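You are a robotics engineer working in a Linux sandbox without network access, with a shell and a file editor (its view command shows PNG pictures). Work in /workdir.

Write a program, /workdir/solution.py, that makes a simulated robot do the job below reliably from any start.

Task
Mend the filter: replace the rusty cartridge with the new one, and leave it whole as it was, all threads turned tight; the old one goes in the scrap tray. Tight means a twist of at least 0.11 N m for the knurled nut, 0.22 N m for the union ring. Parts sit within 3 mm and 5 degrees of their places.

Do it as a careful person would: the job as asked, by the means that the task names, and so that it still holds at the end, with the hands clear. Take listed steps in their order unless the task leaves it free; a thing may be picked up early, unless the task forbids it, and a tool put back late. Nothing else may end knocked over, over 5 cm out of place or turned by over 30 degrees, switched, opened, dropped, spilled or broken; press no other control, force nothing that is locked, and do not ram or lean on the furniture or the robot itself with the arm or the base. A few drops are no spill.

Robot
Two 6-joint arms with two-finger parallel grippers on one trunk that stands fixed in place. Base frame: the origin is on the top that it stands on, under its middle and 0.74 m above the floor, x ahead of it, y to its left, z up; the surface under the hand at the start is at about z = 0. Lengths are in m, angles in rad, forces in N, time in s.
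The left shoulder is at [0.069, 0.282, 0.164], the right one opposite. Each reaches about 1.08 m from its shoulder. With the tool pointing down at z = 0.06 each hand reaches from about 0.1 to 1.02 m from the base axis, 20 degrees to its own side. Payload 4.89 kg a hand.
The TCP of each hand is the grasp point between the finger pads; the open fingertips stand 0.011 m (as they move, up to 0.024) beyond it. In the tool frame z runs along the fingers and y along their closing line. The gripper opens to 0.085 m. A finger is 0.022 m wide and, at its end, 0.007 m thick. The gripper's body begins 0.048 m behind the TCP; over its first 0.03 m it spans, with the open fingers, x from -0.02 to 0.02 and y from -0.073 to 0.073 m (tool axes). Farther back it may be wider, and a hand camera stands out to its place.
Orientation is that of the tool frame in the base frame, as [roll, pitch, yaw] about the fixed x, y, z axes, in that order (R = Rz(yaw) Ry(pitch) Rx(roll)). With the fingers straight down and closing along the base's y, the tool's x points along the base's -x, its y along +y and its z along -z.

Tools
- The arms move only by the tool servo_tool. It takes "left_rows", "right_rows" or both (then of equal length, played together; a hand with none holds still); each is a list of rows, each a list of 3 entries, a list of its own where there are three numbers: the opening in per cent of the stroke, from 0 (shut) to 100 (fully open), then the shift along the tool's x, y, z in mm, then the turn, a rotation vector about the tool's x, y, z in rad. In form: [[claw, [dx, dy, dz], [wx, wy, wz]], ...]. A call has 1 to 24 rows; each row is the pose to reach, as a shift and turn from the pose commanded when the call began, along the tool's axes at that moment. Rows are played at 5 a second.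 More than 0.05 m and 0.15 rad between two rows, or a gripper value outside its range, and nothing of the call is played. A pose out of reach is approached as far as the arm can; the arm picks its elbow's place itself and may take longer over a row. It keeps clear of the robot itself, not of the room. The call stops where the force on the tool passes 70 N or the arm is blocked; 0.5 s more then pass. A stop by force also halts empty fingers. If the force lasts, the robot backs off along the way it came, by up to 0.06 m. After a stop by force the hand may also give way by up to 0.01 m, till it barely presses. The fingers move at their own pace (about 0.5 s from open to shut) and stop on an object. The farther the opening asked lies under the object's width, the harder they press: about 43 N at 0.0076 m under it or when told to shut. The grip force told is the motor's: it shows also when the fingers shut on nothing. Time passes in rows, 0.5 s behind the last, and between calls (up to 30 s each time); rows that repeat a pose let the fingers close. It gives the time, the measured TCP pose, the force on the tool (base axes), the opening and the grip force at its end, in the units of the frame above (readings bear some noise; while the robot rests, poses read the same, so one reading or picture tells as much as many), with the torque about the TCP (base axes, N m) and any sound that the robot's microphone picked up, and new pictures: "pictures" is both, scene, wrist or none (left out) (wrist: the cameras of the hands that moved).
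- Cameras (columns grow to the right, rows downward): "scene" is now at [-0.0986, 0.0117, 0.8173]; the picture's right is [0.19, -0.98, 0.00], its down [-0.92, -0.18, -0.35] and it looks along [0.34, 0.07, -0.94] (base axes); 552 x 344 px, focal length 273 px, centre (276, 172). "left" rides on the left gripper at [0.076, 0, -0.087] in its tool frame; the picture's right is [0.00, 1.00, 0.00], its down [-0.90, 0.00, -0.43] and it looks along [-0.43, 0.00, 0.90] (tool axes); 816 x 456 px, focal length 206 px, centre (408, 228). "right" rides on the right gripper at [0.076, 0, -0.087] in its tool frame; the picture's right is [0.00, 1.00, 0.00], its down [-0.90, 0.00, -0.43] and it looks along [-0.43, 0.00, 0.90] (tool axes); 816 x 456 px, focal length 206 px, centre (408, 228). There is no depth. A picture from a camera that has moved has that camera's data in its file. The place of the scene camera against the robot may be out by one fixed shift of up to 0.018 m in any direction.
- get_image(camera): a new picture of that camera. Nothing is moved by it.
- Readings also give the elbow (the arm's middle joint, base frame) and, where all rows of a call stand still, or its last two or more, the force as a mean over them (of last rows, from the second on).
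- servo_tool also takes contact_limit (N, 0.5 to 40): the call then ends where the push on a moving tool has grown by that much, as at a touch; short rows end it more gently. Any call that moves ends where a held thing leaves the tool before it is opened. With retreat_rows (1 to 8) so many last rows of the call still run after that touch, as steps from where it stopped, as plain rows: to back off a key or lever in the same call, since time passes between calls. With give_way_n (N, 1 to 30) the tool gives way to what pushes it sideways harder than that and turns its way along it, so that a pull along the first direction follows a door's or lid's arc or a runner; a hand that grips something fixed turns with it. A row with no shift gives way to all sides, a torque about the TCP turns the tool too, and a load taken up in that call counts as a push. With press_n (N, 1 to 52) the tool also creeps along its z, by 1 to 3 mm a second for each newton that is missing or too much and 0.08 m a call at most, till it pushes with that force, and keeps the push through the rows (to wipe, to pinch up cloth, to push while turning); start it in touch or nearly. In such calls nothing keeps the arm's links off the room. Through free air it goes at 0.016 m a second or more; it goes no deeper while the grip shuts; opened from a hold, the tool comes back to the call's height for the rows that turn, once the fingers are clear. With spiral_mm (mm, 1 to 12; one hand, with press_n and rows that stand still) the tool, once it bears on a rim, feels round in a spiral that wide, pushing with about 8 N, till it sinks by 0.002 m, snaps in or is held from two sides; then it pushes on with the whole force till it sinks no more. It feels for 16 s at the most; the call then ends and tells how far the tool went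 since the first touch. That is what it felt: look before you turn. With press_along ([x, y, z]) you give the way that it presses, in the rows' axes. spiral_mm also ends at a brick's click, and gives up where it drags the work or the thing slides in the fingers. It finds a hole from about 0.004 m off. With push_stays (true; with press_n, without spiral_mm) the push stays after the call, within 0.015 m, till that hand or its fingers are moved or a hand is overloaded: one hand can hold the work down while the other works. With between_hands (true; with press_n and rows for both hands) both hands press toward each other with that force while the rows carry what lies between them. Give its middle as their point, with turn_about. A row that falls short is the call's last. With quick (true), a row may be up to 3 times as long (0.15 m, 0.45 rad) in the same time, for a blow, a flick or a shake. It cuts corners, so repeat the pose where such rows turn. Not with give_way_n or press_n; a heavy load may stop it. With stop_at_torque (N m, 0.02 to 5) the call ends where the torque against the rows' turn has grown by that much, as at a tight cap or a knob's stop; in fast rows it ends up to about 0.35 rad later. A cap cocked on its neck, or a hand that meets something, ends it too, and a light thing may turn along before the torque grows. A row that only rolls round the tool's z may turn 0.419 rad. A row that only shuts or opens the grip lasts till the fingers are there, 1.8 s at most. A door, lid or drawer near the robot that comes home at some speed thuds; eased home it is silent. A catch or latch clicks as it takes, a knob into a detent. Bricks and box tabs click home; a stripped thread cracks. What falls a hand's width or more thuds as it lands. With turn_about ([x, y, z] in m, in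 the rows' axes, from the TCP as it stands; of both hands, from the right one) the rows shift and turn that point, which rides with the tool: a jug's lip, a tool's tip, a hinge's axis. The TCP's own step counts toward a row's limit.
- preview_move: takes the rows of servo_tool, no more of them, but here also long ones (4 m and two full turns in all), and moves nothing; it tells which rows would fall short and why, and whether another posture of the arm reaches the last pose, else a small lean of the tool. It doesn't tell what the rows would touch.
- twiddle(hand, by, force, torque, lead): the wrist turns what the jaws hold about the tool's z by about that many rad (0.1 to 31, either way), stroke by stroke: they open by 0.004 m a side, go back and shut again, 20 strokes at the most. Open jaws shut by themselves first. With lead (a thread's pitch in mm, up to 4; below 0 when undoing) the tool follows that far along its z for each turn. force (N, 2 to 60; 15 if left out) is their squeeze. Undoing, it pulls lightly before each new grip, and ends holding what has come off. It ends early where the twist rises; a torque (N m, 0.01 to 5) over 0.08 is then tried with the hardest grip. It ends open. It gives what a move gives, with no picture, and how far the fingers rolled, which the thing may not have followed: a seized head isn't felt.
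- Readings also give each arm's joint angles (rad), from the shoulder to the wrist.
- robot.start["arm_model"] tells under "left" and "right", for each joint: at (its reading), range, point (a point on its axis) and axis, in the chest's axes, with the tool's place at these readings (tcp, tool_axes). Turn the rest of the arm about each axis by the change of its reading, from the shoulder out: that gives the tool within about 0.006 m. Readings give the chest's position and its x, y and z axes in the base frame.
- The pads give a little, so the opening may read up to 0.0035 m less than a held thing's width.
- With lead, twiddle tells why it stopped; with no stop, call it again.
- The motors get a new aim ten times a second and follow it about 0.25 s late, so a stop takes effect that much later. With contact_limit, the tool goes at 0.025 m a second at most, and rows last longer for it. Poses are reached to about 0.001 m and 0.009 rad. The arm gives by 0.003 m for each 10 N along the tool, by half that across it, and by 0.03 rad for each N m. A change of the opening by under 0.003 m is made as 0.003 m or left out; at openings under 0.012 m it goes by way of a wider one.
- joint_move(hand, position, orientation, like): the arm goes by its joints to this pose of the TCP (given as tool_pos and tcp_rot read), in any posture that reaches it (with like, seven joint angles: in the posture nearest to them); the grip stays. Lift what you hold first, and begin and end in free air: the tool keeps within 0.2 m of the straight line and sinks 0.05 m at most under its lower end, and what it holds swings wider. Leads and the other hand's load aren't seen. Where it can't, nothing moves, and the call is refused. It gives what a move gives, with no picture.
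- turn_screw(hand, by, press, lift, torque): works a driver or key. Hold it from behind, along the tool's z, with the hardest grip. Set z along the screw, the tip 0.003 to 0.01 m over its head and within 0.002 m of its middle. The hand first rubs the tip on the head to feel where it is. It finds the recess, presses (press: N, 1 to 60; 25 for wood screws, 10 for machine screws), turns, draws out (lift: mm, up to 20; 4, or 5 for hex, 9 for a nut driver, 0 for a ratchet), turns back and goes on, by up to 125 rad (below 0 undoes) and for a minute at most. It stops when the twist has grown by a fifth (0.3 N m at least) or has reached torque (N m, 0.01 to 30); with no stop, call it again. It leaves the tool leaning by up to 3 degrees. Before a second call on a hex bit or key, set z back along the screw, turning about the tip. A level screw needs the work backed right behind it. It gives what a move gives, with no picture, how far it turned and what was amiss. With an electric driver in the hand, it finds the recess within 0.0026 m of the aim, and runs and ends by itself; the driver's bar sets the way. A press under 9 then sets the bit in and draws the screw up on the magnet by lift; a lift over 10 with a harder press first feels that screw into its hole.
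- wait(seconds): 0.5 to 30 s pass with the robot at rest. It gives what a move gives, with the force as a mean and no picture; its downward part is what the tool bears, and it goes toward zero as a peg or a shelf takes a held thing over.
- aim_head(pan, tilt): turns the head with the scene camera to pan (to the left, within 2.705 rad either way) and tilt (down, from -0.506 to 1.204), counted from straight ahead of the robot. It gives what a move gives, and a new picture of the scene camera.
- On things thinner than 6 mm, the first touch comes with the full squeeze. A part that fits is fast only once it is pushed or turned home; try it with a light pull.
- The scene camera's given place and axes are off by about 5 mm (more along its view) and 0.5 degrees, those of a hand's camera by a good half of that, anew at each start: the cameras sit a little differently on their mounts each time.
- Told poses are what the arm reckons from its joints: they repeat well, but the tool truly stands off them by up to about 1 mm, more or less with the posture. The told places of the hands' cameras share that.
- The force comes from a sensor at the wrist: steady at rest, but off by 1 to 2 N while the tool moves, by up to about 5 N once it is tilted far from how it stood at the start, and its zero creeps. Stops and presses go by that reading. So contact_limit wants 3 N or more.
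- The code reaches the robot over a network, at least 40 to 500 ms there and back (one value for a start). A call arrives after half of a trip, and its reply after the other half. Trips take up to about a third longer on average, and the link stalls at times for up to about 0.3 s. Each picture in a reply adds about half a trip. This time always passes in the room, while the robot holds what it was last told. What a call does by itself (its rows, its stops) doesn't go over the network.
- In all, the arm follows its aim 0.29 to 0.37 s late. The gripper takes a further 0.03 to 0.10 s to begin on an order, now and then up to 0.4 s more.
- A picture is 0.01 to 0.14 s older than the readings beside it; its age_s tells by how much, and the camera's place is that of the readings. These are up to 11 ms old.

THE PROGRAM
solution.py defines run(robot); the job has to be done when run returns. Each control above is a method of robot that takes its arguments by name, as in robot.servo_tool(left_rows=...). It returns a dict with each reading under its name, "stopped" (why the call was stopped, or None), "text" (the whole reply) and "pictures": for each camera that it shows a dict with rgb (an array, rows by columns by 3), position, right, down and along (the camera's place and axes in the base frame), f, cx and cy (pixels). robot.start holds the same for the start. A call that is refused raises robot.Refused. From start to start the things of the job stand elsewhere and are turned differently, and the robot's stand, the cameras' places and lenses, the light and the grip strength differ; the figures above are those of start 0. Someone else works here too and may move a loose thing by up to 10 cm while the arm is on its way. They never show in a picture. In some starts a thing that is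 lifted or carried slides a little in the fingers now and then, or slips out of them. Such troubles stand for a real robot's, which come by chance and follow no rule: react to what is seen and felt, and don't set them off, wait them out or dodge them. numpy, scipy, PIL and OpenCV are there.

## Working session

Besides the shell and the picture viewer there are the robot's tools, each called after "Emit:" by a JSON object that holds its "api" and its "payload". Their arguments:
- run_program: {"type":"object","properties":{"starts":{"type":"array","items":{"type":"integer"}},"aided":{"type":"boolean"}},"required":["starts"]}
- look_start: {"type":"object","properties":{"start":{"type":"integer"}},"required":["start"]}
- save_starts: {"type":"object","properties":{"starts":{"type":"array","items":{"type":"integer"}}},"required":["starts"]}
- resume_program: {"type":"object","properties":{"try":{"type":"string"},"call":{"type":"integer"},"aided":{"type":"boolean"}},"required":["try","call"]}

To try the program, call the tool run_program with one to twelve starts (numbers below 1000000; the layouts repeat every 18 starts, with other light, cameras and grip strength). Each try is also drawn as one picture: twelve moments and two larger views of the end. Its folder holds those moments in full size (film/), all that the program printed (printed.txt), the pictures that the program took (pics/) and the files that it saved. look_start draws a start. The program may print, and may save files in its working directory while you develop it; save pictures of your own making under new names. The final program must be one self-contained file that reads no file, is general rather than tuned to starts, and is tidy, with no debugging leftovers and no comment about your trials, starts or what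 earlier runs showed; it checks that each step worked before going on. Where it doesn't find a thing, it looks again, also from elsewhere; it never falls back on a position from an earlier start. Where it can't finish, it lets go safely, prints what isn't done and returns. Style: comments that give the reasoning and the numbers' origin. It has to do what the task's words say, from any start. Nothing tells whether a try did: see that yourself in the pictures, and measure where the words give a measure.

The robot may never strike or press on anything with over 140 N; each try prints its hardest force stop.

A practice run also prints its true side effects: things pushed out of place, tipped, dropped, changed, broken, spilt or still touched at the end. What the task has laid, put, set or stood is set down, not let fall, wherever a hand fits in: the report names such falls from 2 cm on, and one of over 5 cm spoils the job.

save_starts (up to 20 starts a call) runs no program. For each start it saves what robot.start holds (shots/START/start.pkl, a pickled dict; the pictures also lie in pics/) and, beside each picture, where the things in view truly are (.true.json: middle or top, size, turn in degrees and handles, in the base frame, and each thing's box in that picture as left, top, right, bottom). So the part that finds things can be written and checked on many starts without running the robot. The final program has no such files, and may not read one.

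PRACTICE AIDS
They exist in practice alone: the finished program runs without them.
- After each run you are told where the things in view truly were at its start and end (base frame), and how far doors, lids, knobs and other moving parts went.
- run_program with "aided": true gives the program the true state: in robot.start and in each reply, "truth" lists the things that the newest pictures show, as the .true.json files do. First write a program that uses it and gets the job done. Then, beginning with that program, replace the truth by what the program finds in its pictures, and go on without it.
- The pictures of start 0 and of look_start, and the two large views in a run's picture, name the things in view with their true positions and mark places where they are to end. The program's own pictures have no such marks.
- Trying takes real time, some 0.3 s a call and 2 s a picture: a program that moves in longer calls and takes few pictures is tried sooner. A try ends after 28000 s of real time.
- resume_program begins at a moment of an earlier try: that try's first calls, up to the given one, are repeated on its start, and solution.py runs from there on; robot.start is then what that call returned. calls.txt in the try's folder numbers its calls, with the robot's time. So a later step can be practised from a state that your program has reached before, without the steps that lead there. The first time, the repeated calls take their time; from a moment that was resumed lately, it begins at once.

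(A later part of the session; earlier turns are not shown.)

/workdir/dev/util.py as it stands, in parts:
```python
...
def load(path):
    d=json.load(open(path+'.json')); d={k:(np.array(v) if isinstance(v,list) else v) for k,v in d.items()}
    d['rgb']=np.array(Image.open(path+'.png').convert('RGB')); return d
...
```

```bash
cd /workdir && head -c 29000 dev/p_job.py
```

```text
# ---------------------------------------------------------------- the job

class Bench:
    """What is known of the things on the table, and the ways to look at them and get round them."""

    def __init__(self, robot):
        self.robot, self.hand, self.camera = robot, Hand(robot, 'right'), Camera()
        self.leaflet, self.left_arm = [], []
        self.axis = self.ports = self.tray = self.bare = None
        self.seated = [OLD, DISC, NUT, BOWL]
        self.places = {}    # parts on the table: the middle of the foot, and the way to the top
        self.held = None

    # -- room

    def solids(self, but=None, stack=True):
        solids = TRUNK + self.leaflet + self.left_arm
        if self.tray is not None:
            solids.append(block(self.tray, self.tray[2], TRAY_HALF, TRAY_RIM, hollow=True))
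        if self.axis is not None and stack:
            solids += [block(self.axis, self.ports, (0.058, 0.037), 0.008), post(self.axis, 0.027, 0.072),
                       block(self.axis, self.ports, (0.058, 0.015), 0.048), post(self.axis, 0.003, ROD_TOP)]
            solids += [post(self.axis, part.width / 2 + 0.001, part.seat + part.height)
                       for part in self.seated if part is not but]
        for part, (foot, way) in self.places.items():
            if part is not but:
                solids.append(bar(foot, foot + part.height * way, part.shape.radius))
        return solids

    def load(self):
        """The held part as balls in the tool frame."""
        if self.held is None:
            return []
        radius = self.held.shape.radius
        foot = self.held.grip + (RING_HANGS if self.held is BOWL else 0)
        return [(x, y, z, 0.4 * radius) for z in np.linspace(foot - 0.4 * radius, 0.0, 5)
                for x, y, _ in (0.7 * radius * heading(a) for a in np.arange(6) * np.pi / 3)]

    def in_tray(self, place, margin=0.0):
        return block(self.tray, self.tray[2], TRAY_HALF, 1.0)(place[None])[0] < -margin

    def floor(self, place):
        if self.tray is not None and self.in_tray(place):
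            return TRAY_FLOOR
        return 0.008 if block(self.axis, self.ports, (0.058, 0.037), 1.0)(place[None])[0] < 0 else 0.0

    def best_yaw(self, part, foot):
        """The yaw at which the open hand has most room at a standing part, and a good view of it."""
        place, solids = foot + part.grip * UP, self.solids(but=part)
        yaws = swivel(place)[0] + np.linspace(-ROLL_RANGE, ROLL_RANGE, 31)
        room = np.min([clearance(solids, [Pose(place + rise * UP, yaw, 0.0, part.width + WIDE) for yaw in yaws])
                       for rise in (0, HOVER / 2, HOVER)], axis=0)
        lines = [np.linspace(foot + 0.02 * UP, place + attitude(yaw) @ [0.076, 0, -0.087], 8) for yaw in yaws]
        sight = np.array([min(solid(line).min() for solid in solids) for line in lines])
        best = np.argmax(np.minimum(room, 0.025) + 0.2 * np.minimum(sight, 0.02) - 0.002 * np.abs(yaws - np.pi / 2))
        return yaws[best], room[best]

    def free_spot(self, part):
        """A place to set a part aside: bare table with room round it, and near the filter."""
        spots = self.bare
        solids = self.solids() + [block(self.tray, self.tray[2], TRAY_HALF, TRAY_RIM)]
        # The shoulders swing low over the table, out to 0.22 from their pedestals.
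        solids += [post(base, 0.22, 1.0) for base in (RIGHT_BASE, LEFT_BASE)]
        room = np.min([solid(spots + 0.004 * UP) for solid in solids], axis=0) - part.shape.radius
        merit = np.minimum(room, 0.08) - 0.15 * np.linalg.norm(spots - self.axis, axis=1)
        for index in np.argsort(-merit):
            if room[index] > 0.02 and self.best_yaw(part, spots[index])[1] > 0.015:
                return spots[index]
        raise Stuck(f'there is no room to set the {part.name} down')

    # -- moving

    def go(self, poses, **options):
        """Play poses; returns whether a touch or a twist ended them. Any other stop is a setback."""
        stopped = self.hand.play(poses, **options)
        if self.held and self.hand.width < self.held.width + SHUT / 2:
            part, self.held = self.held, None
            raise Setback(f'the {part.name} has slipped from the fingers')
        if stopped and not options.keys() & {'contact_limit', 'stop_at_torque', 'press_n'}:
            raise Setback(f'the arm was stopped ({stopped})')
        return bool(stopped)

    def move(self, place=None, step=0.03, hold=0, **changes):
        """A straight move. Changes are fields of the pose, or else options of servo_tool."""
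        start = self.hand.pose
        end = start._replace(place=start.place if place is None else place,
                             **{key: changes.pop(key) for key in Pose._fields if key in changes})
        return self.go(between(start, end, step) + [end] * hold, **changes)

    def rise(self, by):
        self.move(self.hand.pose.place + by * UP)

    def settle(self, place):
        """Every move ends up to a millimetre off, anew each time: repeat till the reading agrees."""
        for _ in range(5):
            if np.linalg.norm((place - self.hand.pos)[:2]) < 0.0004 and abs(place[2] - self.hand.pos[2]) < 0.001:
                break
            self.move(place)

    def travel(self, place, yaw, gap=None, least_z=0.0):
        """Go up, across and down with the fingers pointing down, on the lowest way that is clear."""
        gap = self.hand.pose.gap if gap is None else gap
        start, goal = self.hand.pose._replace(gap=gap), Pose(np.array(place, float), yaw, 0.0, gap)
        solids, load = self.solids(), self.load()
        enough = min(0.02, clearance(solids, [start, goal], load).min() - 0.003)
        ways = []
        for z in np.arange(least_z, 0.47, 0.03):
            corners = [start] + [p._replace(place=p.place + max(0, z - p.place[2]) * UP) for p in (start, goal)] + [goal]
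            legs = [(a, b) for a, b in zip(corners, corners[1:]) if np.any(a.place != b.place) or a.yaw != b.yaw]
            room = clearance(solids, [goal] + [p for leg in legs for p in between(*leg, 0.015)], load).min()
            ways.append((min(room, enough), -z, legs))
            if room >= enough:
                break
        # Quick rows cut corners, so each corner is repeated.
        legs = max(ways, key=lambda way: way[:2])[2]
        self.go([p for a, b in legs for p in between(a, b, 0.04, 0.3) + [b]][:-1] or [goal], quick=True)
        if np.linalg.norm(self.hand.pos - goal.place) > 0.015:
            raise Setback('the hand fell short of its goal')

    def fold_left_arm(self, angle):
        """Stand the left upper arm upright, the hand high up and out along the angle."""
        left, start = self.left, self.left.pose
        high = start._replace(place=start.place + max(0, 0.55 - start.place[2]) * UP)
        place = np.array([*LEFT_BASE, 0.66]) + 0.36 * heading(angle) + WRIST_ASIDE * heading(angle - np.pi / 2)
        if left.play(between(start, high) + between(high, high._replace(place=place, yaw=angle))):
            raise Stuck('the left arm is blocked')
        self.left_arm = shoulder(LEFT_BASE, angle - np.pi / 2)

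    def make_room(self):
        """Swing the left shoulder away from the filter and the cartridge, short of the leaflet."""
        work = np.array([self.axis, self.places[NEW][0]]) + SHOULDER_Z * UP
        choices = []
        for angle in np.arange(0, 1.21, 0.1):
            cap = (np.array([*LEFT_BASE, SHOULDER_Z]) + 0.205 * heading(angle - np.pi / 2)
                   + np.array([0.062 * (np.cos(a) * heading(angle) + np.sin(a) * UP) for a in np.arange(0, TURN, 0.5)]))
            if choices and self.leaflet[0](cap).min() < 0.03:
                break
            room = min(solid(work).min() for solid in shoulder(LEFT_BASE, angle - np.pi / 2))
            choices.append((min(room, 0.14) - 0.003 * angle, angle))
        self.fold_left_arm(max(choices)[1])

    # -- looking

    def look(self):
        balls = np.array(gripper_balls(self.hand.width))
        middles = self.hand.pos + balls[:, :3] @ self.hand.rot.T

        def gripper(p):
            return (np.linalg.norm(p[:, None] - middles, axis=2) - balls[:, 3]).min(axis=1)
        return View(self.robot.get_image(camera='right')['pictures']['right'], self.camera,
                    [gripper] + shoulder(RIGHT_BASE, self.hand.joints[0] + np.pi / 2))

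    def lookouts(self):
        """Views from one lookout after the other, leaving out those that the arm has no room at."""
        for x, y, yaw in LOOKOUTS:
            pose = Pose(np.array([x, y, LOOKOUT_Z]), yaw, 0.0, self.hand.pose.gap)
            if clearance(self.solids(), [pose], self.load())[0] > 0.02:
                self.travel(pose.place, yaw, least_z=LOOKOUT_Z)
                yield self.look()

    def survey(self):
        """Find the leaflet, the filter, the tray and the new cartridge, and calibrate the camera."""
        self.left = Hand(self.robot, 'left')
        self.fold_left_arm(0.0)
        views, stack = [], [(RING_SHAPE, 0.0), (NUT_FACE, NUT.seat + NUT.height - RING_Z)]
        for view in self.lookouts():
            views.append(view)
            if len(views) < 2:
                continue
            # Clean matches score 0.8 for the leaflet, and 0.5 for the ring, which the bowl half hides.
            if not self.leaflet:
                score, pose = seek_leaflet(views[-2:])
                self.leaflet = [easel(*pose)] if score > 0.4 else []
            if self.leaflet and self.axis is None:
                score, ring = seek(views[-2:], stack, RING_Z, UP, self.solids())
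                if score > 0.3:
                    self.axis, self.ports = ring * [1, 1, 0], self.see_ports(views, ring)
            if self.axis is not None:
                for seen in views:
                    if self.tray is None:
                        self.see_tray(seen)
                    if NEW not in self.places:
                        self.locate(NEW, seen)
                if self.tray is not None and NEW in self.places:
                    break
        else:
            raise Stuck('the leaflet, the filter, the tray and the new cartridge were not all found')
        spots = grid([*TABLE_MIDDLE, 0], [*TABLE_REACH, 0], [0.02, 0.02, 1])
        around = spots[:, None] + [0.04 * heading(a) for a in np.arange(8) * np.pi / 4]
        self.bare = spots[np.max([view.colour('table', view.project(around)) for view in views], axis=0).min(axis=1) > 0.5]
        self.make_room()
        self.centre_on_filter(stack, RING_Z, (0.215, 0.215), 0.012)

    def see_ports(self, views, ring):
        """The bearing of the red port, whose cap is 0.05 from the axis and 0.035 high."""
        angles = np.arange(0, TURN, 0.05)
        caps = ring * [1, 1, 0] + [0.05 * heading(a) + 0.035 * UP for a in angles]
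        redness = np.prod([view.colour('red', view.project(caps)) + 0.1 for view in views], axis=0)
        return np.angle((redness - redness.min()) ** 2 @ np.exp(1j * angles))

    def centre_on_filter(self, stack, z, heights, reach):
        """Look at the filter from four sides by rolling the hand above it. The camera's errors
        turn with the hand and the filter doesn't, which tells the one from the other."""
        views = []
        for k, yaw in enumerate(swivel(self.axis)[0] + np.array([-0.75, -0.25, 0.25, 0.75]) * np.pi):
            pose = Pose(self.axis + heights[k % 2] * UP, yaw, 0.0, 0.06)
            if clearance(self.solids(stack=False), [pose])[0] > 0.01:
                self.travel(pose.place, yaw, pose.gap)
                views.append(self.look())
        score, centre = seek(views, stack, z, UP, [], self.axis[:2], (reach, reach)) if len(views) > 1 else (0, None)
        if score < 0.2:
            raise Setback('the filter is not seen well from above')
        self.axis = sharpen(views, stack, centre, UP, calibrate=True) * [1, 1, 0]

    def see_tray(self, view, near=False):
        score, pose = seek_tray([view], self.tray[:2], (0.13, 0.13)) if near else seek_tray([view])
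        if score > 0.45:
            self.tray = pose
        return score > 0.45

    def locate(self, part, view, near=None, floor=0.0):
        """Note where a part stands or lies on the table, if the view shows it."""
        shape, solids = part.shape, self.solids(but=part)
        area = (TABLE_MIDDLE, TABLE_REACH) if near is None else (near[:2], (0.13, 0.13))
        clean = 0.65 if part is BOWL else 1.0
        score, centre = seek([view], [(shape, 0.0)], floor + shape.height / 2, UP, solids, *area)
        way = UP
        if score < 0.85 * clean:
            # Standing is likelier, so lying has to match clearly better.
            for angle in np.arange(12) * np.pi / 12:
                lying = seek([view], [(shape, 0.0)], floor + shape.radius, heading(angle), solids, *area)
                if lying[0] - 0.1 > score:
                    score, centre, way = lying[0] - 0.1, lying[1], heading(angle)
        if score < 0.5 * clean:
            return False
        if self.floor(centre) > floor:
            return self.locate(part, view, centre, self.floor(centre))
        centre = sharpen([view], [(shape, 0.0)], centre, way)
        if part is BOWL and way is not UP:
            way = max((way, -way), key=lambda w: view.streaks(centre + 0.03 * w, centre + 0.09 * w, BOWL.width / 2))
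        self.places[part] = (centre - way * shape.height / 2, way)
        return True

    def on_filter(self, part, view):
        """Whether a part is seen on the filter, at its seat or up to a thread's travel above it."""
        shape, z = {NUT: (NUT_FACE, NUT.seat + NUT.height), BOWL: (RING_SHAPE, RING_Z)}.get(
            part, (part.shape, part.seat + part.height / 2))
        centres = grid(self.axis + (z + TRAVEL / 2) * UP, [0.001, 0.001, TRAVEL], [0.001] * 3)
        return view.match(shape, centres, UP).max() > 0.35

    def find(self, parts):
        """Look for loose parts, from above the filter first and then from the lookouts."""
        wanted = list(parts)
        self.travel(self.axis + 0.24 * UP, np.pi / 2, 0.06, least_z=0.24)
        view = self.look()
        for part in parts:
            if part not in self.places and self.on_filter(part, view):
                self.seated.append(part)
                wanted.remove(part)
        views = self.lookouts()
        while view:
            wanted = [part for part in wanted if not self.locate(part, view)]
            view = wanted and next(views, None)
        if wanted:
            raise Stuck(f'the {wanted[0].name} is nowhere to be seen')


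class Job(Bench):
    """The handling of the parts and the threads."""

    def __init__(self, robot):
        super().__init__(robot)
        self.undone = {NUT_THREAD.name: 0.0, RING_THREAD.name: 0.0}    # turns from tight
        self.bias = {}      # how far off each part is seen when it stands right under the hand
        self.rest = None    # vertical force and twist on the open hand at a thread

    # -- parts

    def grip(self, part):
        self.move(gap=part.width + SHUT, hold=1, loaded=True)
        if abs(self.hand.width - part.width) > 0.004:
            raise Setback(f'the fingers did not close on the {part.name}')
        self.held = part
        self.places.pop(part, None)

    def release(self, part):
        self.held = None
        self.move(gap=part.width + WIDE, hold=1)

    def unmoved(self, part, within):
        """Look at a part again, for someone may have moved it while the hand was on its way."""
        foot = self.places.pop(part)[0]
        if not self.locate(part, self.look(), foot, foot[2]):
            return False
        return self.places[part][1] is UP and np.linalg.norm(self.places[part][0] - foot) < within

    def fetch(self, part):
        """Take a part from the table, upright and in the middle of the fingers."""
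        for _ in range(8):
            if part not in self.places:
                raise Setback(f'the {part.name} is not where it was')
            foot, way = self.places[part]
            if way is not UP:
                self.stand_up(part)
                continue
            self.travel(foot + (part.grip + HOVER) * UP, self.best_yaw(part, foot)[0], part.width + WIDE)
            if not self.unmoved(part, 0.01):
                continue
            touched = self.move(self.places[part][0] + part.grip * UP, step=0.02, contact_limit=5)
            if self.unmoved(part, 0.004) and not touched:
                self.settle(self.places[part][0] + part.grip * UP - self.hand.rot @ self.bias.get(part, np.zeros(3)))
                self.grip(part)
                return
            self.rise(HOVER)
        raise Setback(f'the {part.name} could not be taken')

    def stand_up(self, part):
        """Take a lying part with the hand leaning one way, and set it down leaning the other way."""
        foot, way = self.places[part]
        gap, along, choices = part.width + WIDE, 0.6 * part.height, []
        ends = [(foot, way)] + ([] if part is BOWL else [(foot + part.height * way, -way)])
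        for end, toward in ends:
            for turn, tilt in ((0, -np.pi / 4), (np.pi, np.pi / 4)):
                point = end + along * toward
                first = swivel(point)[0]
                yaw = first + wrap(np.arctan2(toward[1], toward[0]) + turn - first)
                # The part lies 0.008 inside the fingertips, whose lower corner stays off the table.
                fingers = attitude(yaw, tilt)[:, 2]
                place = point - (tip_length(part.width) - 0.008) * fingers
                place += max(0, self.floor(point) + 0.016 - point[2]) * UP
                in_hand = (point - place) @ attitude(yaw, tilt)
                stand = point * [1, 1, 0] + (self.floor(point) + along) * UP
                poses = [Pose(place, yaw, tilt, gap), Pose(stand - attitude(yaw, -tilt) @ in_hand, yaw, -tilt, gap)]
                room = clearance(self.solids(but=part), poses + [p._replace(place=p.place + 0.1 * UP) for p in poses])
                choices.append((min(room.min(), 0.03) - 0.02 * max(0, abs(yaw - first) - 1.6), poses, stand))
        _, (take, put), stand = max(choices, key=lambda choice: choice[0])
        self.travel(take.place + 0.1 * UP, take.yaw, gap)
        self.move(tilt=take.tilt)
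        self.move(take.place + 0.04 * UP)
        self.move(take.place, step=0.01, contact_limit=5)
        self.grip(part)
        self.rise(0.1)
        self.move(put.place + 0.03 * UP + part.grip * UP / 2, tilt=put.tilt)
        self.move(put.place - 0.01 * UP, step=0.004, contact_limit=4)
        self.release(part)
        self.move(self.hand.pose.place - 0.04 * attitude(put.yaw, put.tilt)[:, 2] + 0.05 * UP)
        self.move(stand * [1, 1, 0] + (part.grip + HOVER + 0.02) * UP, tilt=0.0)
        self.locate(part, self.look(), stand)

    def lower(self, part, foot):
        """Lower the held part till it stands. It may have slid down in the fingers, so go by touch."""
        if not self.move(foot + (part.grip - 0.008) * UP, step=0.004, contact_limit=4):
            raise Setback(f'the {part.name} did not meet the table')
        return self.hand.pos[2] - part.grip - foot[2] < 0.018

    def carry(self, part, foot):
        self.travel(foot + (part.grip + 0.045) * UP, self.best_yaw(part, foot)[0])

    def leave_standing(self, part, foot):
        foot = np.array([*self.hand.pos[:2], foot[2]])
        self.release(part)
        view = self.look()
        self.rise(HOVER + 0.02)
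        if not self.locate(part, view, foot, foot[2]):
            raise Setback(f'the {part.name} is not where it was set down')
        # It stands where it was held, so the difference is the camera's. Taken up the same way,
        # it will sit in the fingers as it did when it came off the rod.
        off = self.places[part][0] - foot
        if np.linalg.norm(off) < 0.0025:
            self.bias[part] = off @ self.hand.rot

    def set_aside(self, part):
        for _ in range(3):
            foot = self.free_spot(part)
            self.carry(part, foot)
            if self.lower(part, foot):
                return self.leave_standing(part, foot)
            self.rise(0.03)
            self.bare = self.bare[np.linalg.norm(self.bare - foot, axis=1) > 0.06]
        raise Stuck(f'the {part.name} can not be set down')

    def scrap(self):
        """Stand the rusty cartridge in the tray, where it is least in the way of turning the ring."""
        def merit(foot):
            return (self.sector(RING_THREAD, [post(foot, OLD.shape.radius, OLD.height + TRAY_FLOOR)])[0]
                    + 20 * min(self.best_yaw(OLD, foot)[1], 0.015) - np.linalg.norm(foot[:2] - self.tray[:2]))

        def over_tray(foot):
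            if not self.see_tray(self.look(), near=True):
                self.rise(0.05)
                if not any(self.see_tray(view) for view in self.lookouts()):
                    raise Stuck('the tray is nowhere to be seen')
                return False
            return self.in_tray(foot, OLD.shape.radius + 0.006)

        for _ in range(5):
            turn = Rotation.from_euler('z', self.tray[2]).as_matrix()
            foot = max([*self.tray[:2], TRAY_FLOOR] + grid([0, 0, 0], [0.033, 0.023, 0], [0.033, 0.023, 1]) @ turn.T,
                       key=merit)
            self.carry(OLD, foot)
            # The tray is loose too: see that it is still there before lowering and before letting go.
            if over_tray(foot):
                if self.lower(OLD, foot) and over_tray(foot):
                    return self.leave_standing(OLD, foot)
                self.rise(0.05)
        raise Setback('the rusty cartridge could not be set in the tray')

    def over_rod(self, part):
        """The TCP's place at which the held part's lowest point is well above the rod and the nut."""
        return self.axis + (ROD_TOP + 0.022 + part.grip + (RING_HANGS if part is BOWL else 0)) * UP

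    def lift_off(self, part):
        if part is not NUT:
            seat = self.axis + (part.seat + part.grip) * UP
            self.travel(self.axis + (part.seat + part.height + 0.05) * UP,
                        self.best_yaw(part, self.axis + part.seat * UP)[0], part.width + WIDE)
            if self.move(seat, step=0.02, contact_limit=5):
                raise Setback(f'the fingers met something at the {part.name}')
            self.settle(seat)
        self.grip(part)
        if self.move(self.hand.pose.place + 0.016 * UP, step=0.004, contact_limit=12, loaded=True):
            self.release(part)
            raise Setback(f'the {part.name} is still fast')
        self.seated.remove(part)
        self.move(self.over_rod(part), step=0.02)

    def slide(self, part, before=0.0):
        """How far below its usual place the held part is seen, counted from before."""
        hangs = part.grip - part.shape.height / 2 + (RING_HANGS if part is BOWL else 0)
        view = self.look()
        centres = self.hand.pos - np.arange(-0.005, 0.025, 0.001)[:, None] * UP - hangs * UP
        centre = sharpen([view], [(part.shape, 0.0)], centres[view.match(part.shape, centres, UP).argmax()], UP, UP[None])
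        return self.hand.pos[2] - hangs - centre[2] - before

    def put_on(self, part):
        """Bring a part from the table down over the rod; returns how far it has slid in the fingers."""
        self.fetch(part)
        # The ring drops onto the bowl's flange only once that is lifted.
        before = self.slide(part) + (RING_HANGS if part is BOWL else 0)
        self.rise(0.03)
        yaw = self.sector(NUT_THREAD)[2] if part is NUT else self.best_yaw(part, self.axis + part.seat * UP)[0]
        self.travel(self.over_rod(part), yaw)
        slid = self.slide(part, before)
        # The nut comes to rest on the start of its thread, 0.004 down the rod's chamfered end.
        seat = self.axis + (part.seat + part.grip + slid + (TRAVEL if part is NUT else 0)) * UP
        self.settle(self.over_rod(part) + (slid - 0.012) * UP)
        for attempt in range(3):
            if attempt:
                self.go([self.hand.pose] * 2, loaded=True, press_n=6, spiral_mm=2 + attempt)
            self.move(np.array([*self.hand.pose.place[:2], seat[2] - 0.006]), step=0.0025 if part is NUT else 0.004,
                      contact_limit=4 if part in (NUT, DISC) else 8, loaded=True)
            if self.hand.pos[2] < seat[2] + 0.0028:
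                self.held = None
                self.seated.append(part)
                return slid
        self.move(self.over_rod(part) + slid * UP, step=0.02)
        raise Setback(f'the {part.name} does not go down to its seat')

    # -- threads

    def on_thread(self, thread, yaw, z, gap, back=0.0):
        place = self.axis + z * UP - attitude(yaw, thread.tilt) @ thread.point - back * heading(yaw)
        return Pose(place, yaw, thread.tilt, gap)

    def way_in(self, thread, yaw, z):
        """Poses from above down to a thread. At the ring the open fingers come down astride the bowl,
        a little drawn back so that the gripper's body passes its top."""
        if thread.tilt == 0:
            return [self.on_thread(thread, yaw, z + rise, thread.width + WIDE) for rise in (0.03, 0.0)]
        return [self.on_thread(thread, yaw, height, STROKE, back) for height, back in ((0.25, 0.02), (0.13, 0.02), (z, 0))]

    def sector(self, thread, extra=()):
        """The longest and roomiest range of yaw for strokes on a thread: (merit, low, high)."""
        yaws = swivel(self.axis)[0] + np.linspace(*thread.yaws, 37)
        poses = [pose for yaw in yaws for pose in self.way_in(thread, yaw, thread.z)]
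        room = clearance(self.solids(stack=False) + list(extra), poses).reshape(len(yaws), -1).min(axis=1)
        return max([(yaws[j] - yaws[i] + 10 * min(room[i:j + 1].min(), 0.035), yaws[i], yaws[j])
                    for j in range(len(yaws)) for i in range(j)
                    if 0.55 < yaws[j] - yaws[i] < thread.sweep + 1e-6 and room[i:j + 1].min() > 0.01],
                   default=(0.0, None, None))

    def level(self, thread):
        return thread.z + np.clip(self.undone[thread.name] * thread.pitch, 0, TRAVEL)

    def approach(self, thread, yaw):
        if yaw is None:
            raise Stuck(f'there is no room to turn the {thread.name}')
        above, *poses = self.way_in(thread, yaw, self.level(thread))
        self.travel(above.place, yaw, above.gap)
        self.move(tilt=thread.tilt)
        for pose in poses:
            if self.move(pose.place, step=0.02, contact_limit=8):
                raise Setback(f'the hand met something on its way to the {thread.name}')

    def withdraw(self):
        """Open the hand and take it up and away from wherever it is."""
        pose = self.hand.pose
        self.move(gap=STROKE if pose.tilt else min(STROKE, self.hand.width + AJAR), hold=1)
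        if pose.tilt:
            self.move(pose.place + 0.063 * UP - 0.02 * np.sign(pose.tilt) * heading(pose.yaw))
        self.move(np.array([*self.hand.pose.place[:2], max(0.25, self.hand.pose.place[2])]))
        self.move(tilt=0.0)

    def stroke(self, thread, yaw, z, pace, gap=None, **options):
        """Swing the hand about the filter's axis to a yaw, while its point there goes to height z."""
        start = self.hand.pose
        from_z = (start.place + attitude(start.yaw, thread.tilt) @ thread.point)[2]
        count = max(1, int(np.ceil(abs(yaw - start.yaw) / pace - 1e-9)))
        poses = [self.on_thread(thread, start.yaw + s * (yaw - start.yaw), from_z + s * (z - from_z), gap or start.gap)
                 for s in np.arange(1, count + 1) / count]
        return self.go([start._replace(gap=gap)] + poses if gap else poses, loaded=not gap, **options)

    def regrip(self, thread, yaw):
        self.stroke(thread, yaw, self.level(thread), thread.pace, gap=thread.width + AJAR)
        self.move(hold=1)
        self.rest = self.hand.force[2], self.hand.twist(self.axis)
        self.move(gap=thread.width + SHUT, hold=1, loaded=True)
        if abs(self.hand.width - thread.width) > 0.004:
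            raise Setback(f'the fingers did not close on the {thread.name}')

    def is_fast(self):
        """A light pull: the arm gives 0.003 for 10 N, so a thread that holds answers with about 9 N."""
        place = self.hand.pose.place
        self.move(place + 0.0035 * UP, hold=3, loaded=True)
        fast = self.hand.force[2] - self.rest[0] < -3.5
        self.move(place, loaded=True)
        return fast

    def undo(self, thread):
        """Turn anticlockwise till the thread lets go; ends with the fingers shut on it."""
        _, low, high = self.sector(thread)
        self.approach(thread, low)
        full = TRAVEL / thread.pitch
        while self.undone[thread.name] < full + 3:
            self.regrip(thread, low)
            self.undone[thread.name] += (high - low) / TURN
            self.stroke(thread, high, self.level(thread), thread.pace)
            if self.undone[thread.name] > full - 0.1 and not self.is_fast
```

```bash
cd /workdir && tail -c +28700 dev/p_job.py; cat dev/lib.py; cat dev/mock.py; cat dev/mont.py
```

```text
ad.pitch
        while self.undone[thread.name] < full + 3:
            self.regrip(thread, low)
            self.undone[thread.name] += (high - low) / TURN
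            self.stroke(thread, high, self.level(thread), thread.pace)
            if self.undone[thread.name] > full - 0.1 and not self.is_fast():
                self.undone[thread.name] = full
                return
        raise Stuck(f'the {thread.name} does not come free')

    def torque_up(self, thread, yaw):
        """Tighten in small steps from a fresh grip. The readings chatter and the pads creep,
        so it counts as tight once two readings have shown well over what the task asks."""
        self.regrip(thread, yaw)
        hits = 0
        for _ in range(12):
            self.stroke(thread, self.hand.pose.yaw - thread.nudge, self.level(thread), thread.nudge)
            hits += self.hand.twist(self.axis) - self.rest[1] > 1.65 * thread.twist
            if hits == 2:
                return True
        return False

    def do_up(self, thread, held_as=None):
        """Turn clockwise till tight; returns whether that came where the thread should end.
        held_as: the thread with the point at which the fingers already hold it."""
        _, low, high = self.sector(thread)
        name, full, starts = thread.name, TRAVEL / thread.pitch, 0
        self.undone[name] = full
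        if not held_as:
            self.approach(thread, high)
        for _ in range(int((full + 8) * TURN / (high - low))):
            if not held_as:
                self.regrip(thread, high)
            # A stop takes effect 0.3 s late, so the seat is neared slowly.
            pace = thread.pace if self.undone[name] - (high - low) / TURN > 0.6 else thread.slow
            end = max(low, high - 24 * pace)
            # Until the thread has taken, the hand leads by a millimetre to keep it pressed on.
            z = max(thread.z, self.level(thread) - thread.pitch * (high - end) / TURN - 0.001 * (starts >= 0))
            stopped = self.stroke(held_as or thread, end, z, pace, stop_at_torque=1.2 * thread.twist)
            self.undone[name] -= (high - self.hand.pose.yaw) / TURN
            if starts >= 0 and self.undone[name] < full - 0.75 and not held_as:
                starts = -1 if self.is_fast() else starts + 1
                if starts > 0:
                    self.undone[name] = full
                if starts > 2:
                    return False
            held_as = None
            if stopped and self.torque_up(thread, high):
                # Tight while still more than 0.002 short of its seat means cross-threaded.
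                return self.undone[name] * thread.pitch < 0.002
        return False

    # -- steps

    def remove(self, part):
        if part in self.seated:
            if part is BOWL:
                if self.sector(RING_THREAD)[1] is None and NEW in self.places:
                    self.fetch(NEW)
                    self.rise(0.03)
                    self.set_aside(NEW)
                self.undo(RING_THREAD)
                self.withdraw()
            if part is NUT:
                disc = DISC.seat + DISC.height / 2
                face = NUT.seat + NUT.height + self.level(NUT_THREAD) - NUT_THREAD.z
                self.centre_on_filter([(DISC.shape, 0.0), (NUT_FACE, face - disc)], disc, (0.215, 0.195), 0.004)
                self.undo(NUT_THREAD)
            self.lift_off(part)
        elif part is OLD and not self.in_tray(self.places[OLD][0] + OLD.height / 2 * self.places[OLD][1], 0.01):
            self.fetch(OLD)
            self.rise(0.03)
        if self.held is OLD:
            self.scrap()
        elif self.held:
            self.set_aside(part)

    def install(self, part):
        held_as = None
        if part not in self.seated:
            slid = self.put_on(part)
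            if part is NUT:
                held_as = NUT_THREAD._replace(point=(0, 0, NUT_THREAD.point[2] + slid))
            else:
                self.withdraw()
        if part is BOWL:
            self.see_scrap()
        if part in THREADS:
            tight = self.do_up(THREADS[part], held_as)
            self.withdraw()
            if not tight:
                self.remove(part)
                raise Setback(f'the {THREADS[part].name} did not run down its thread')
        self.travel(self.axis + 0.24 * UP, np.pi / 2, 0.06)
        if not self.on_filter(part, self.look()):
            self.seated.remove(part)
            raise Setback(f'the {part.name} is not seen on the filter')

    def see_scrap(self):
        """Look again at the tray and the rusty cartridge, which may have been moved."""
        for view in self.lookouts():
            if self.see_tray(view) and self.locate(OLD, view, self.tray, TRAY_FLOOR):
                return
        self.find([OLD])

    def finish(self):
        self.see_scrap()
        self.remove(OLD)
        self.withdraw()

    def recover(self):
        """Get the hand free and clear, then look for all that is loose: what falls may knock things."""
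        if self.held:
            self.move(self.hand.pose.place + 0.03 * UP, tilt=0.0)
            self.set_aside(self.held)
        self.withdraw()
        if self.bare is not None:
            self.find([part for part in (BOWL, OLD, NEW, DISC, NUT) if part not in self.seated])

    def attempt(self, step, *parts):
        upset = False
        for _ in range(6):
            try:
                if upset:
                    self.recover()
                return step(*parts)
            except Setback as setback:
                print(f'Setback: {setback}.')
                upset = True
        raise Stuck('too many setbacks')

    def let_go(self):
        """Leave things safe: a held part is set down before the fingers open."""
        if self.held:
            try:
                self.set_aside(self.held)
            except (Setback, Stuck):
                if self.held:
                    self.move(np.array([*self.hand.pos[:2], self.held.grip - 0.008]), step=0.004, contact_limit=4)
        self.held = None
        self.withdraw()


def run(robot):
    job = Job(robot)
    steps = [('find the things on the table', job.survey)]
    steps += [(f'take off the {part.name}', job.remove, part) for part in (BOWL, NUT, DISC, OLD)]
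    steps += [(f'fit the {part.name}', job.install, part) for part in (NEW, DISC, NUT, BOWL)]
    steps += [('see that the rusty cartridge is in the tray', job.finish)]
    for index, (text, *step) in enumerate(steps):
        try:
            job.attempt(*step)
        except (Stuck, robot.Refused) as reason:
            print(f'Giving up: {reason}. Not done: ' + '; '.join(left[0] for left in steps[index:]) + '.')
            try:
                job.let_go()
            except (Setback, robot.Refused) as trouble:
                print(f'The hand could not be taken clear: {trouble}.')
            return
        print(f'Done: {text}.')
import sys,glob,json,time,re,os
sys.path.insert(0,'/workdir/dev'); from util import load
from PIL import Image
exec(''.join(open('/workdir/dev/p_%s.py'%n).read()+'\n' for n in ('head','motion','room','see')))
np.set_printoptions(precision=1,suppress=True,linewidth=200)
def overlay(v,items,size=70,z=4):
    c=v.project(np.mean([c for s,c,a in items],axis=0)).astype(int); x0,y0=c-size//2
    im=cv2.getRectSubPix(v.rgb,(size,size),(float(x0+(size-1)/2),float(y0+(size-1)/2))); im=cv2.resize(im,None,fx=z,fy=z,interpolation=cv2.INTER_CUBIC).clip(0,255).astype(np.uint8)
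    T=lambda p:((p-[x0,y0]+0.5)*z-0.5)
    for s,c,a in items:
        P=v.outline(s,c[None],a)[0][0]; cv2.polylines(im,[(T(P)*16).astype(np.int32)],True,(255,0,255),1,cv2.LINE_AA,4)
        f,n,w=v.edges(s,c,a)
        for q,k in zip(f,w):
            if k>0.1: cv2.circle(im,tuple((T(q)*16).astype(int).tolist()),24,(0,255,0) if k>0.4 else (255,255,255),-1,cv2.LINE_AA,4)
    return im
def sheet(ims,cols,out='/tmp/m.png'):
    ims=list(ims)
    while len(ims)%cols: ims.append(ims[0]*0)
    Image.fromarray(np.vstack([np.hstack(ims[i:i+cols]) for i in range(0,len(ims),cols)])).save(out)
def tagged(run):
    fs=sorted(glob.glob(run+'/pics/*right.png'))[1:]; ls=[l for l in open(run+'/printed.txt') if l.startswith('pic ')]
    return [(l[4:15].strip(),f[:-4],l) for f,l in zip(fs,ls)]
import sys,pickle,json,copy,numpy as np; sys.path.insert(0,'/workdir')
from scipy.spatial.transform import Rotation as Rot
import solution as S
class Mock:
    class Refused(Exception): pass
    def __init__(s,st):
        s.start=pickle.load(open(f'/workdir/shots/{st}/start.pkl','rb')); s.start['truth']=json.load(open(f'/workdir/shots/{st}/pics/000_scene.true.json'))['things']
        s.r=copy.deepcopy(s.start); s.r['text']=''; s.n=0
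    def get_image(s,camera): return {'pictures':s.start['pictures'],'text':'','stopped':None}
    def servo_tool(s,left_rows=None,right_rows=None,quick=False,**k):
        n='left' if left_rows else 'right'; rows=left_rows or right_rows; assert 1<=len(rows)<=24
        lp,lw=np.zeros(3),np.zeros(3)
        for c,p,w in rows:
            assert 0<=c<=100
            d=(Rot.from_rotvec(lw).inv()*Rot.from_rotvec(w)).as_rotvec(); lim=0.45 if quick else 0.419 if np.hypot(*d[:2])<1e-6 else 0.15
            assert np.linalg.norm(d)<=lim and np.linalg.norm(np.array(p)-lp)<=(150 if quick else 50),(d,p,lp)
            lp,lw=np.array(p),np.array(w)
        R=Rot.from_euler('xyz',s.r[n+'_tcp_rot']); s.r=dict(s.r)
        s.r[n+'_tool_pos']=list(s.r[n+'_tool_pos']+R.apply(lp/1000)); s.r[n+'_tcp_rot']=list((R*Rot.from_rotvec(lw)).as_euler('xyz')); s.r[n+'_grip_width']=c*0.00085
        s.r['time']+=0.2*len(rows)+0.8; s.n+=1
        return s.r
if __name__=='__main__':
    m=Mock(int(sys.argv[1])); S.run(m); print(m.n,m.r['time'])
import sys
from PIL import Image, ImageDraw
# mont.py out cols scale [crop=x0,y0,x1,y1] files...
out, cols, sc = sys.argv[1], int(sys.argv[2]), float(sys.argv[3]); fs = sys.argv[4:]
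crop=None; rot=False
while '=' in fs[0]:
    k,v=fs[0].split('='); fs=fs[1:]
    if k=='crop': crop=tuple(map(int,v.split(',')))
    if k=='rot': rot=True
ims=[]
for f in fs:
    im=Image.open(f).convert('RGB')
    if crop: im=im.crop(crop)
    if rot: im=im.rotate(180)
    im=im.resize((int(im.width*sc),int(im.height*sc)),Image.LANCZOS)
    ImageDraw.Draw(im).text((2,2),'/'.join(f.split('/')[-3:]).replace('pics/',''),fill=(255,255,0)); ims.append(im)
w=max(i.width for i in ims); h=max(i.height for i in ims)
W=Image.new('RGB',(w*cols,h*((len(ims)+cols-1)//cols)))
for i,im in enumerate(ims): W.paste(im,((i%cols)*w,(i//cols)*h))
W.save(out)
```

```bash
cd /workdir && ls runs runs/009_start0 | head -80; head -30 runs/009_start0/calls.txt; cat runs/010_start18/truth.json | head -c 2500; nproc; free -g
```

```text
runs:
002_start0
003_start8
004_start8
005_start8
006_start8
007_start8
007_start9
008_start0
008_start16
009_start0
009_start16
010_start18
010_start19
010_start20
010_start21
010_start22
010_start23
010_start24
010_start25
010_start26
010_start27
010_start28
010_start29
011_start0
012_start0
013_start0

runs/009_start0:
calls.txt
film
film.png
pics
printed.txt
solution.py
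1 1.5 s servo_tool
2 4.6 s servo_tool
3 7.3 s servo_tool
4 7.6 s get_image
5 9.8 s servo_tool
6 10.0 s get_image
7 11.8 s servo_tool
8 12.0 s get_image
9 14.6 s servo_tool
10 14.8 s get_image
11 17.4 s servo_tool
12 17.6 s get_image
13 20.2 s servo_tool
14 20.4 s get_image
15 23.6 s servo_tool
16 23.9 s get_image
17 25.2 s servo_tool
18 26.9 s servo_tool
19 28.7 s servo_tool
20 28.9 s get_image
21 31.3 s servo_tool
22 31.6 s get_image
23 35.9 s servo_tool
24 42.7 s servo_tool
25 49.3 s servo_tool
26 55.5 s servo_tool
27 62.1 s servo_tool
28 68.7 s servo_tool
29 75.5 s servo_tool
30 82.1 s servo_tool
{"new cartridge": {"name": "new cartridge", "centre": [0.227, -0.025, 0.038], "size": [0.03, 0.03, 0.075], "yaw": -11.0, "tilt": 0, "foot_top_z": [0.0, 0.075]}, "end disc": {"name": "end disc", "centre": [0.19, 0.15, 0.15], "size": [0.034, 0.034, 0.009], "yaw": -90.0, "tilt": 0, "foot_top_z": [0.146, 0.155]}, "filter bowl": {"name": "filter bowl", "centre": [0.19, 0.15, 0.122], "size": [0.051, 0.051, 0.112], "yaw": -90.0, "tilt": 0, "foot_top_z": [0.066, 0.178]}, "knurled nut": {"name": "knurled nut", "centre": [0.19, 0.15, 0.161], "size": [0.023, 0.023, 0.012], "yaw": -90.0, "tilt": 0, "foot_top_z": [0.155, 0.167]}, "union ring": {"name": "union ring", "centre": [0.19, 0.15, 0.065], "size": [0.059, 0.059, 0.018], "yaw": -90.0, "tilt": 0, "foot_top_z": [0.056, 0.074]}, "rusty cartridge": {"name": "rusty cartridge", "centre": [0.19, 0.15, 0.109], "size": [0.03, 0.03, 0.075], "yaw": -90.0, "tilt": 0, "foot_top_z": [0.071, 0.146]}, "scrap tray": {"name": "scrap tray", "top": [0.21, -0.18, 0.004], "size": [0.12, 0.1], "yaw": -90.0}, "leaflet": {"name": "leaflet", "centre": [0.436, 0.163, 0.133], "size": [0.42, 0.193, 0.265], "yaw": -87.0, "tilt": 0, "foot_top_z": [0.0, 0.265]}}2
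               total        used        free      shared  buff/cache   available
Mem:               3           0           3           0           0           3
Swap:              0           0           0
```

```bash
cd /workdir && cat dev/util.py; ls runs/009_start0/pics | head -20; cat runs/009_start0/pics/001_right.json 2>/dev/null | head -c 900; echo; cat runs/013_start0/printed.txt | head -20; python - <<'E'
import pickle
s=pickle.load(open('/workdir/shots/0/start.pkl','rb'))
print(s.keys()); print(s['pictures']['right'].keys())
E
```

```text
import json, numpy as np
from PIL import Image
def load(path):
    d=json.load(open(path+'.json')); d={k:(np.array(v) if isinstance(v,list) else v) for k,v in d.items()}
    d['rgb']=np.array(Image.open(path+'.png').convert('RGB')); return d
def ray(p,u,v): return p['along']+p['right']*(u-p['cx'])/p['f']+p['down']*(v-p['cy'])/p['f']
def onz(p,u,v,z=0): d=ray(p,u,v); return p['position']+d*(z-p['position'][2])/d[2]
def tri(obs):
    A=np.zeros((3,3)); b=np.zeros(3)
    for p,u,v in obs:
        d=ray(p,u,v); d/=np.linalg.norm(d); M=np.eye(3)-np.outer(d,d); A+=M; b+=M@p['position']
    return np.linalg.solve(A,b).round(4)
000_left.json
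000_left.png
000_right.json
000_right.png
000_scene.json
000_scene.png
005_right.json
005_right.png
007_right.json
007_right.png
009_right.json
009_right.png
012_right.json
012_right.png
014_right.json
014_right.png
017_right.json
017_right.png
019_right.json
019_right.png

dict_keys(['stopped', 'text', 'time', 'left_tool_pos', 'left_tcp_rot', 'left_contact_force', 'left_ft_torque', 'left_grip_width', 'left_grip_force', 'left_joint angles', 'left_elbow', 'right_tool_pos', 'right_tcp_rot', 'right_contact_force', 'right_ft_torque', 'right_grip_width', 'right_grip_force', 'right_joint angles', 'right_elbow', 'chest position', 'chest axes', 'head pan, tilt', 'pictures', 'arm_model'])
dict_keys(['position', 'right', 'down', 'along', 'f', 'cx', 'cy', 'age_s', 'rgb'])
```

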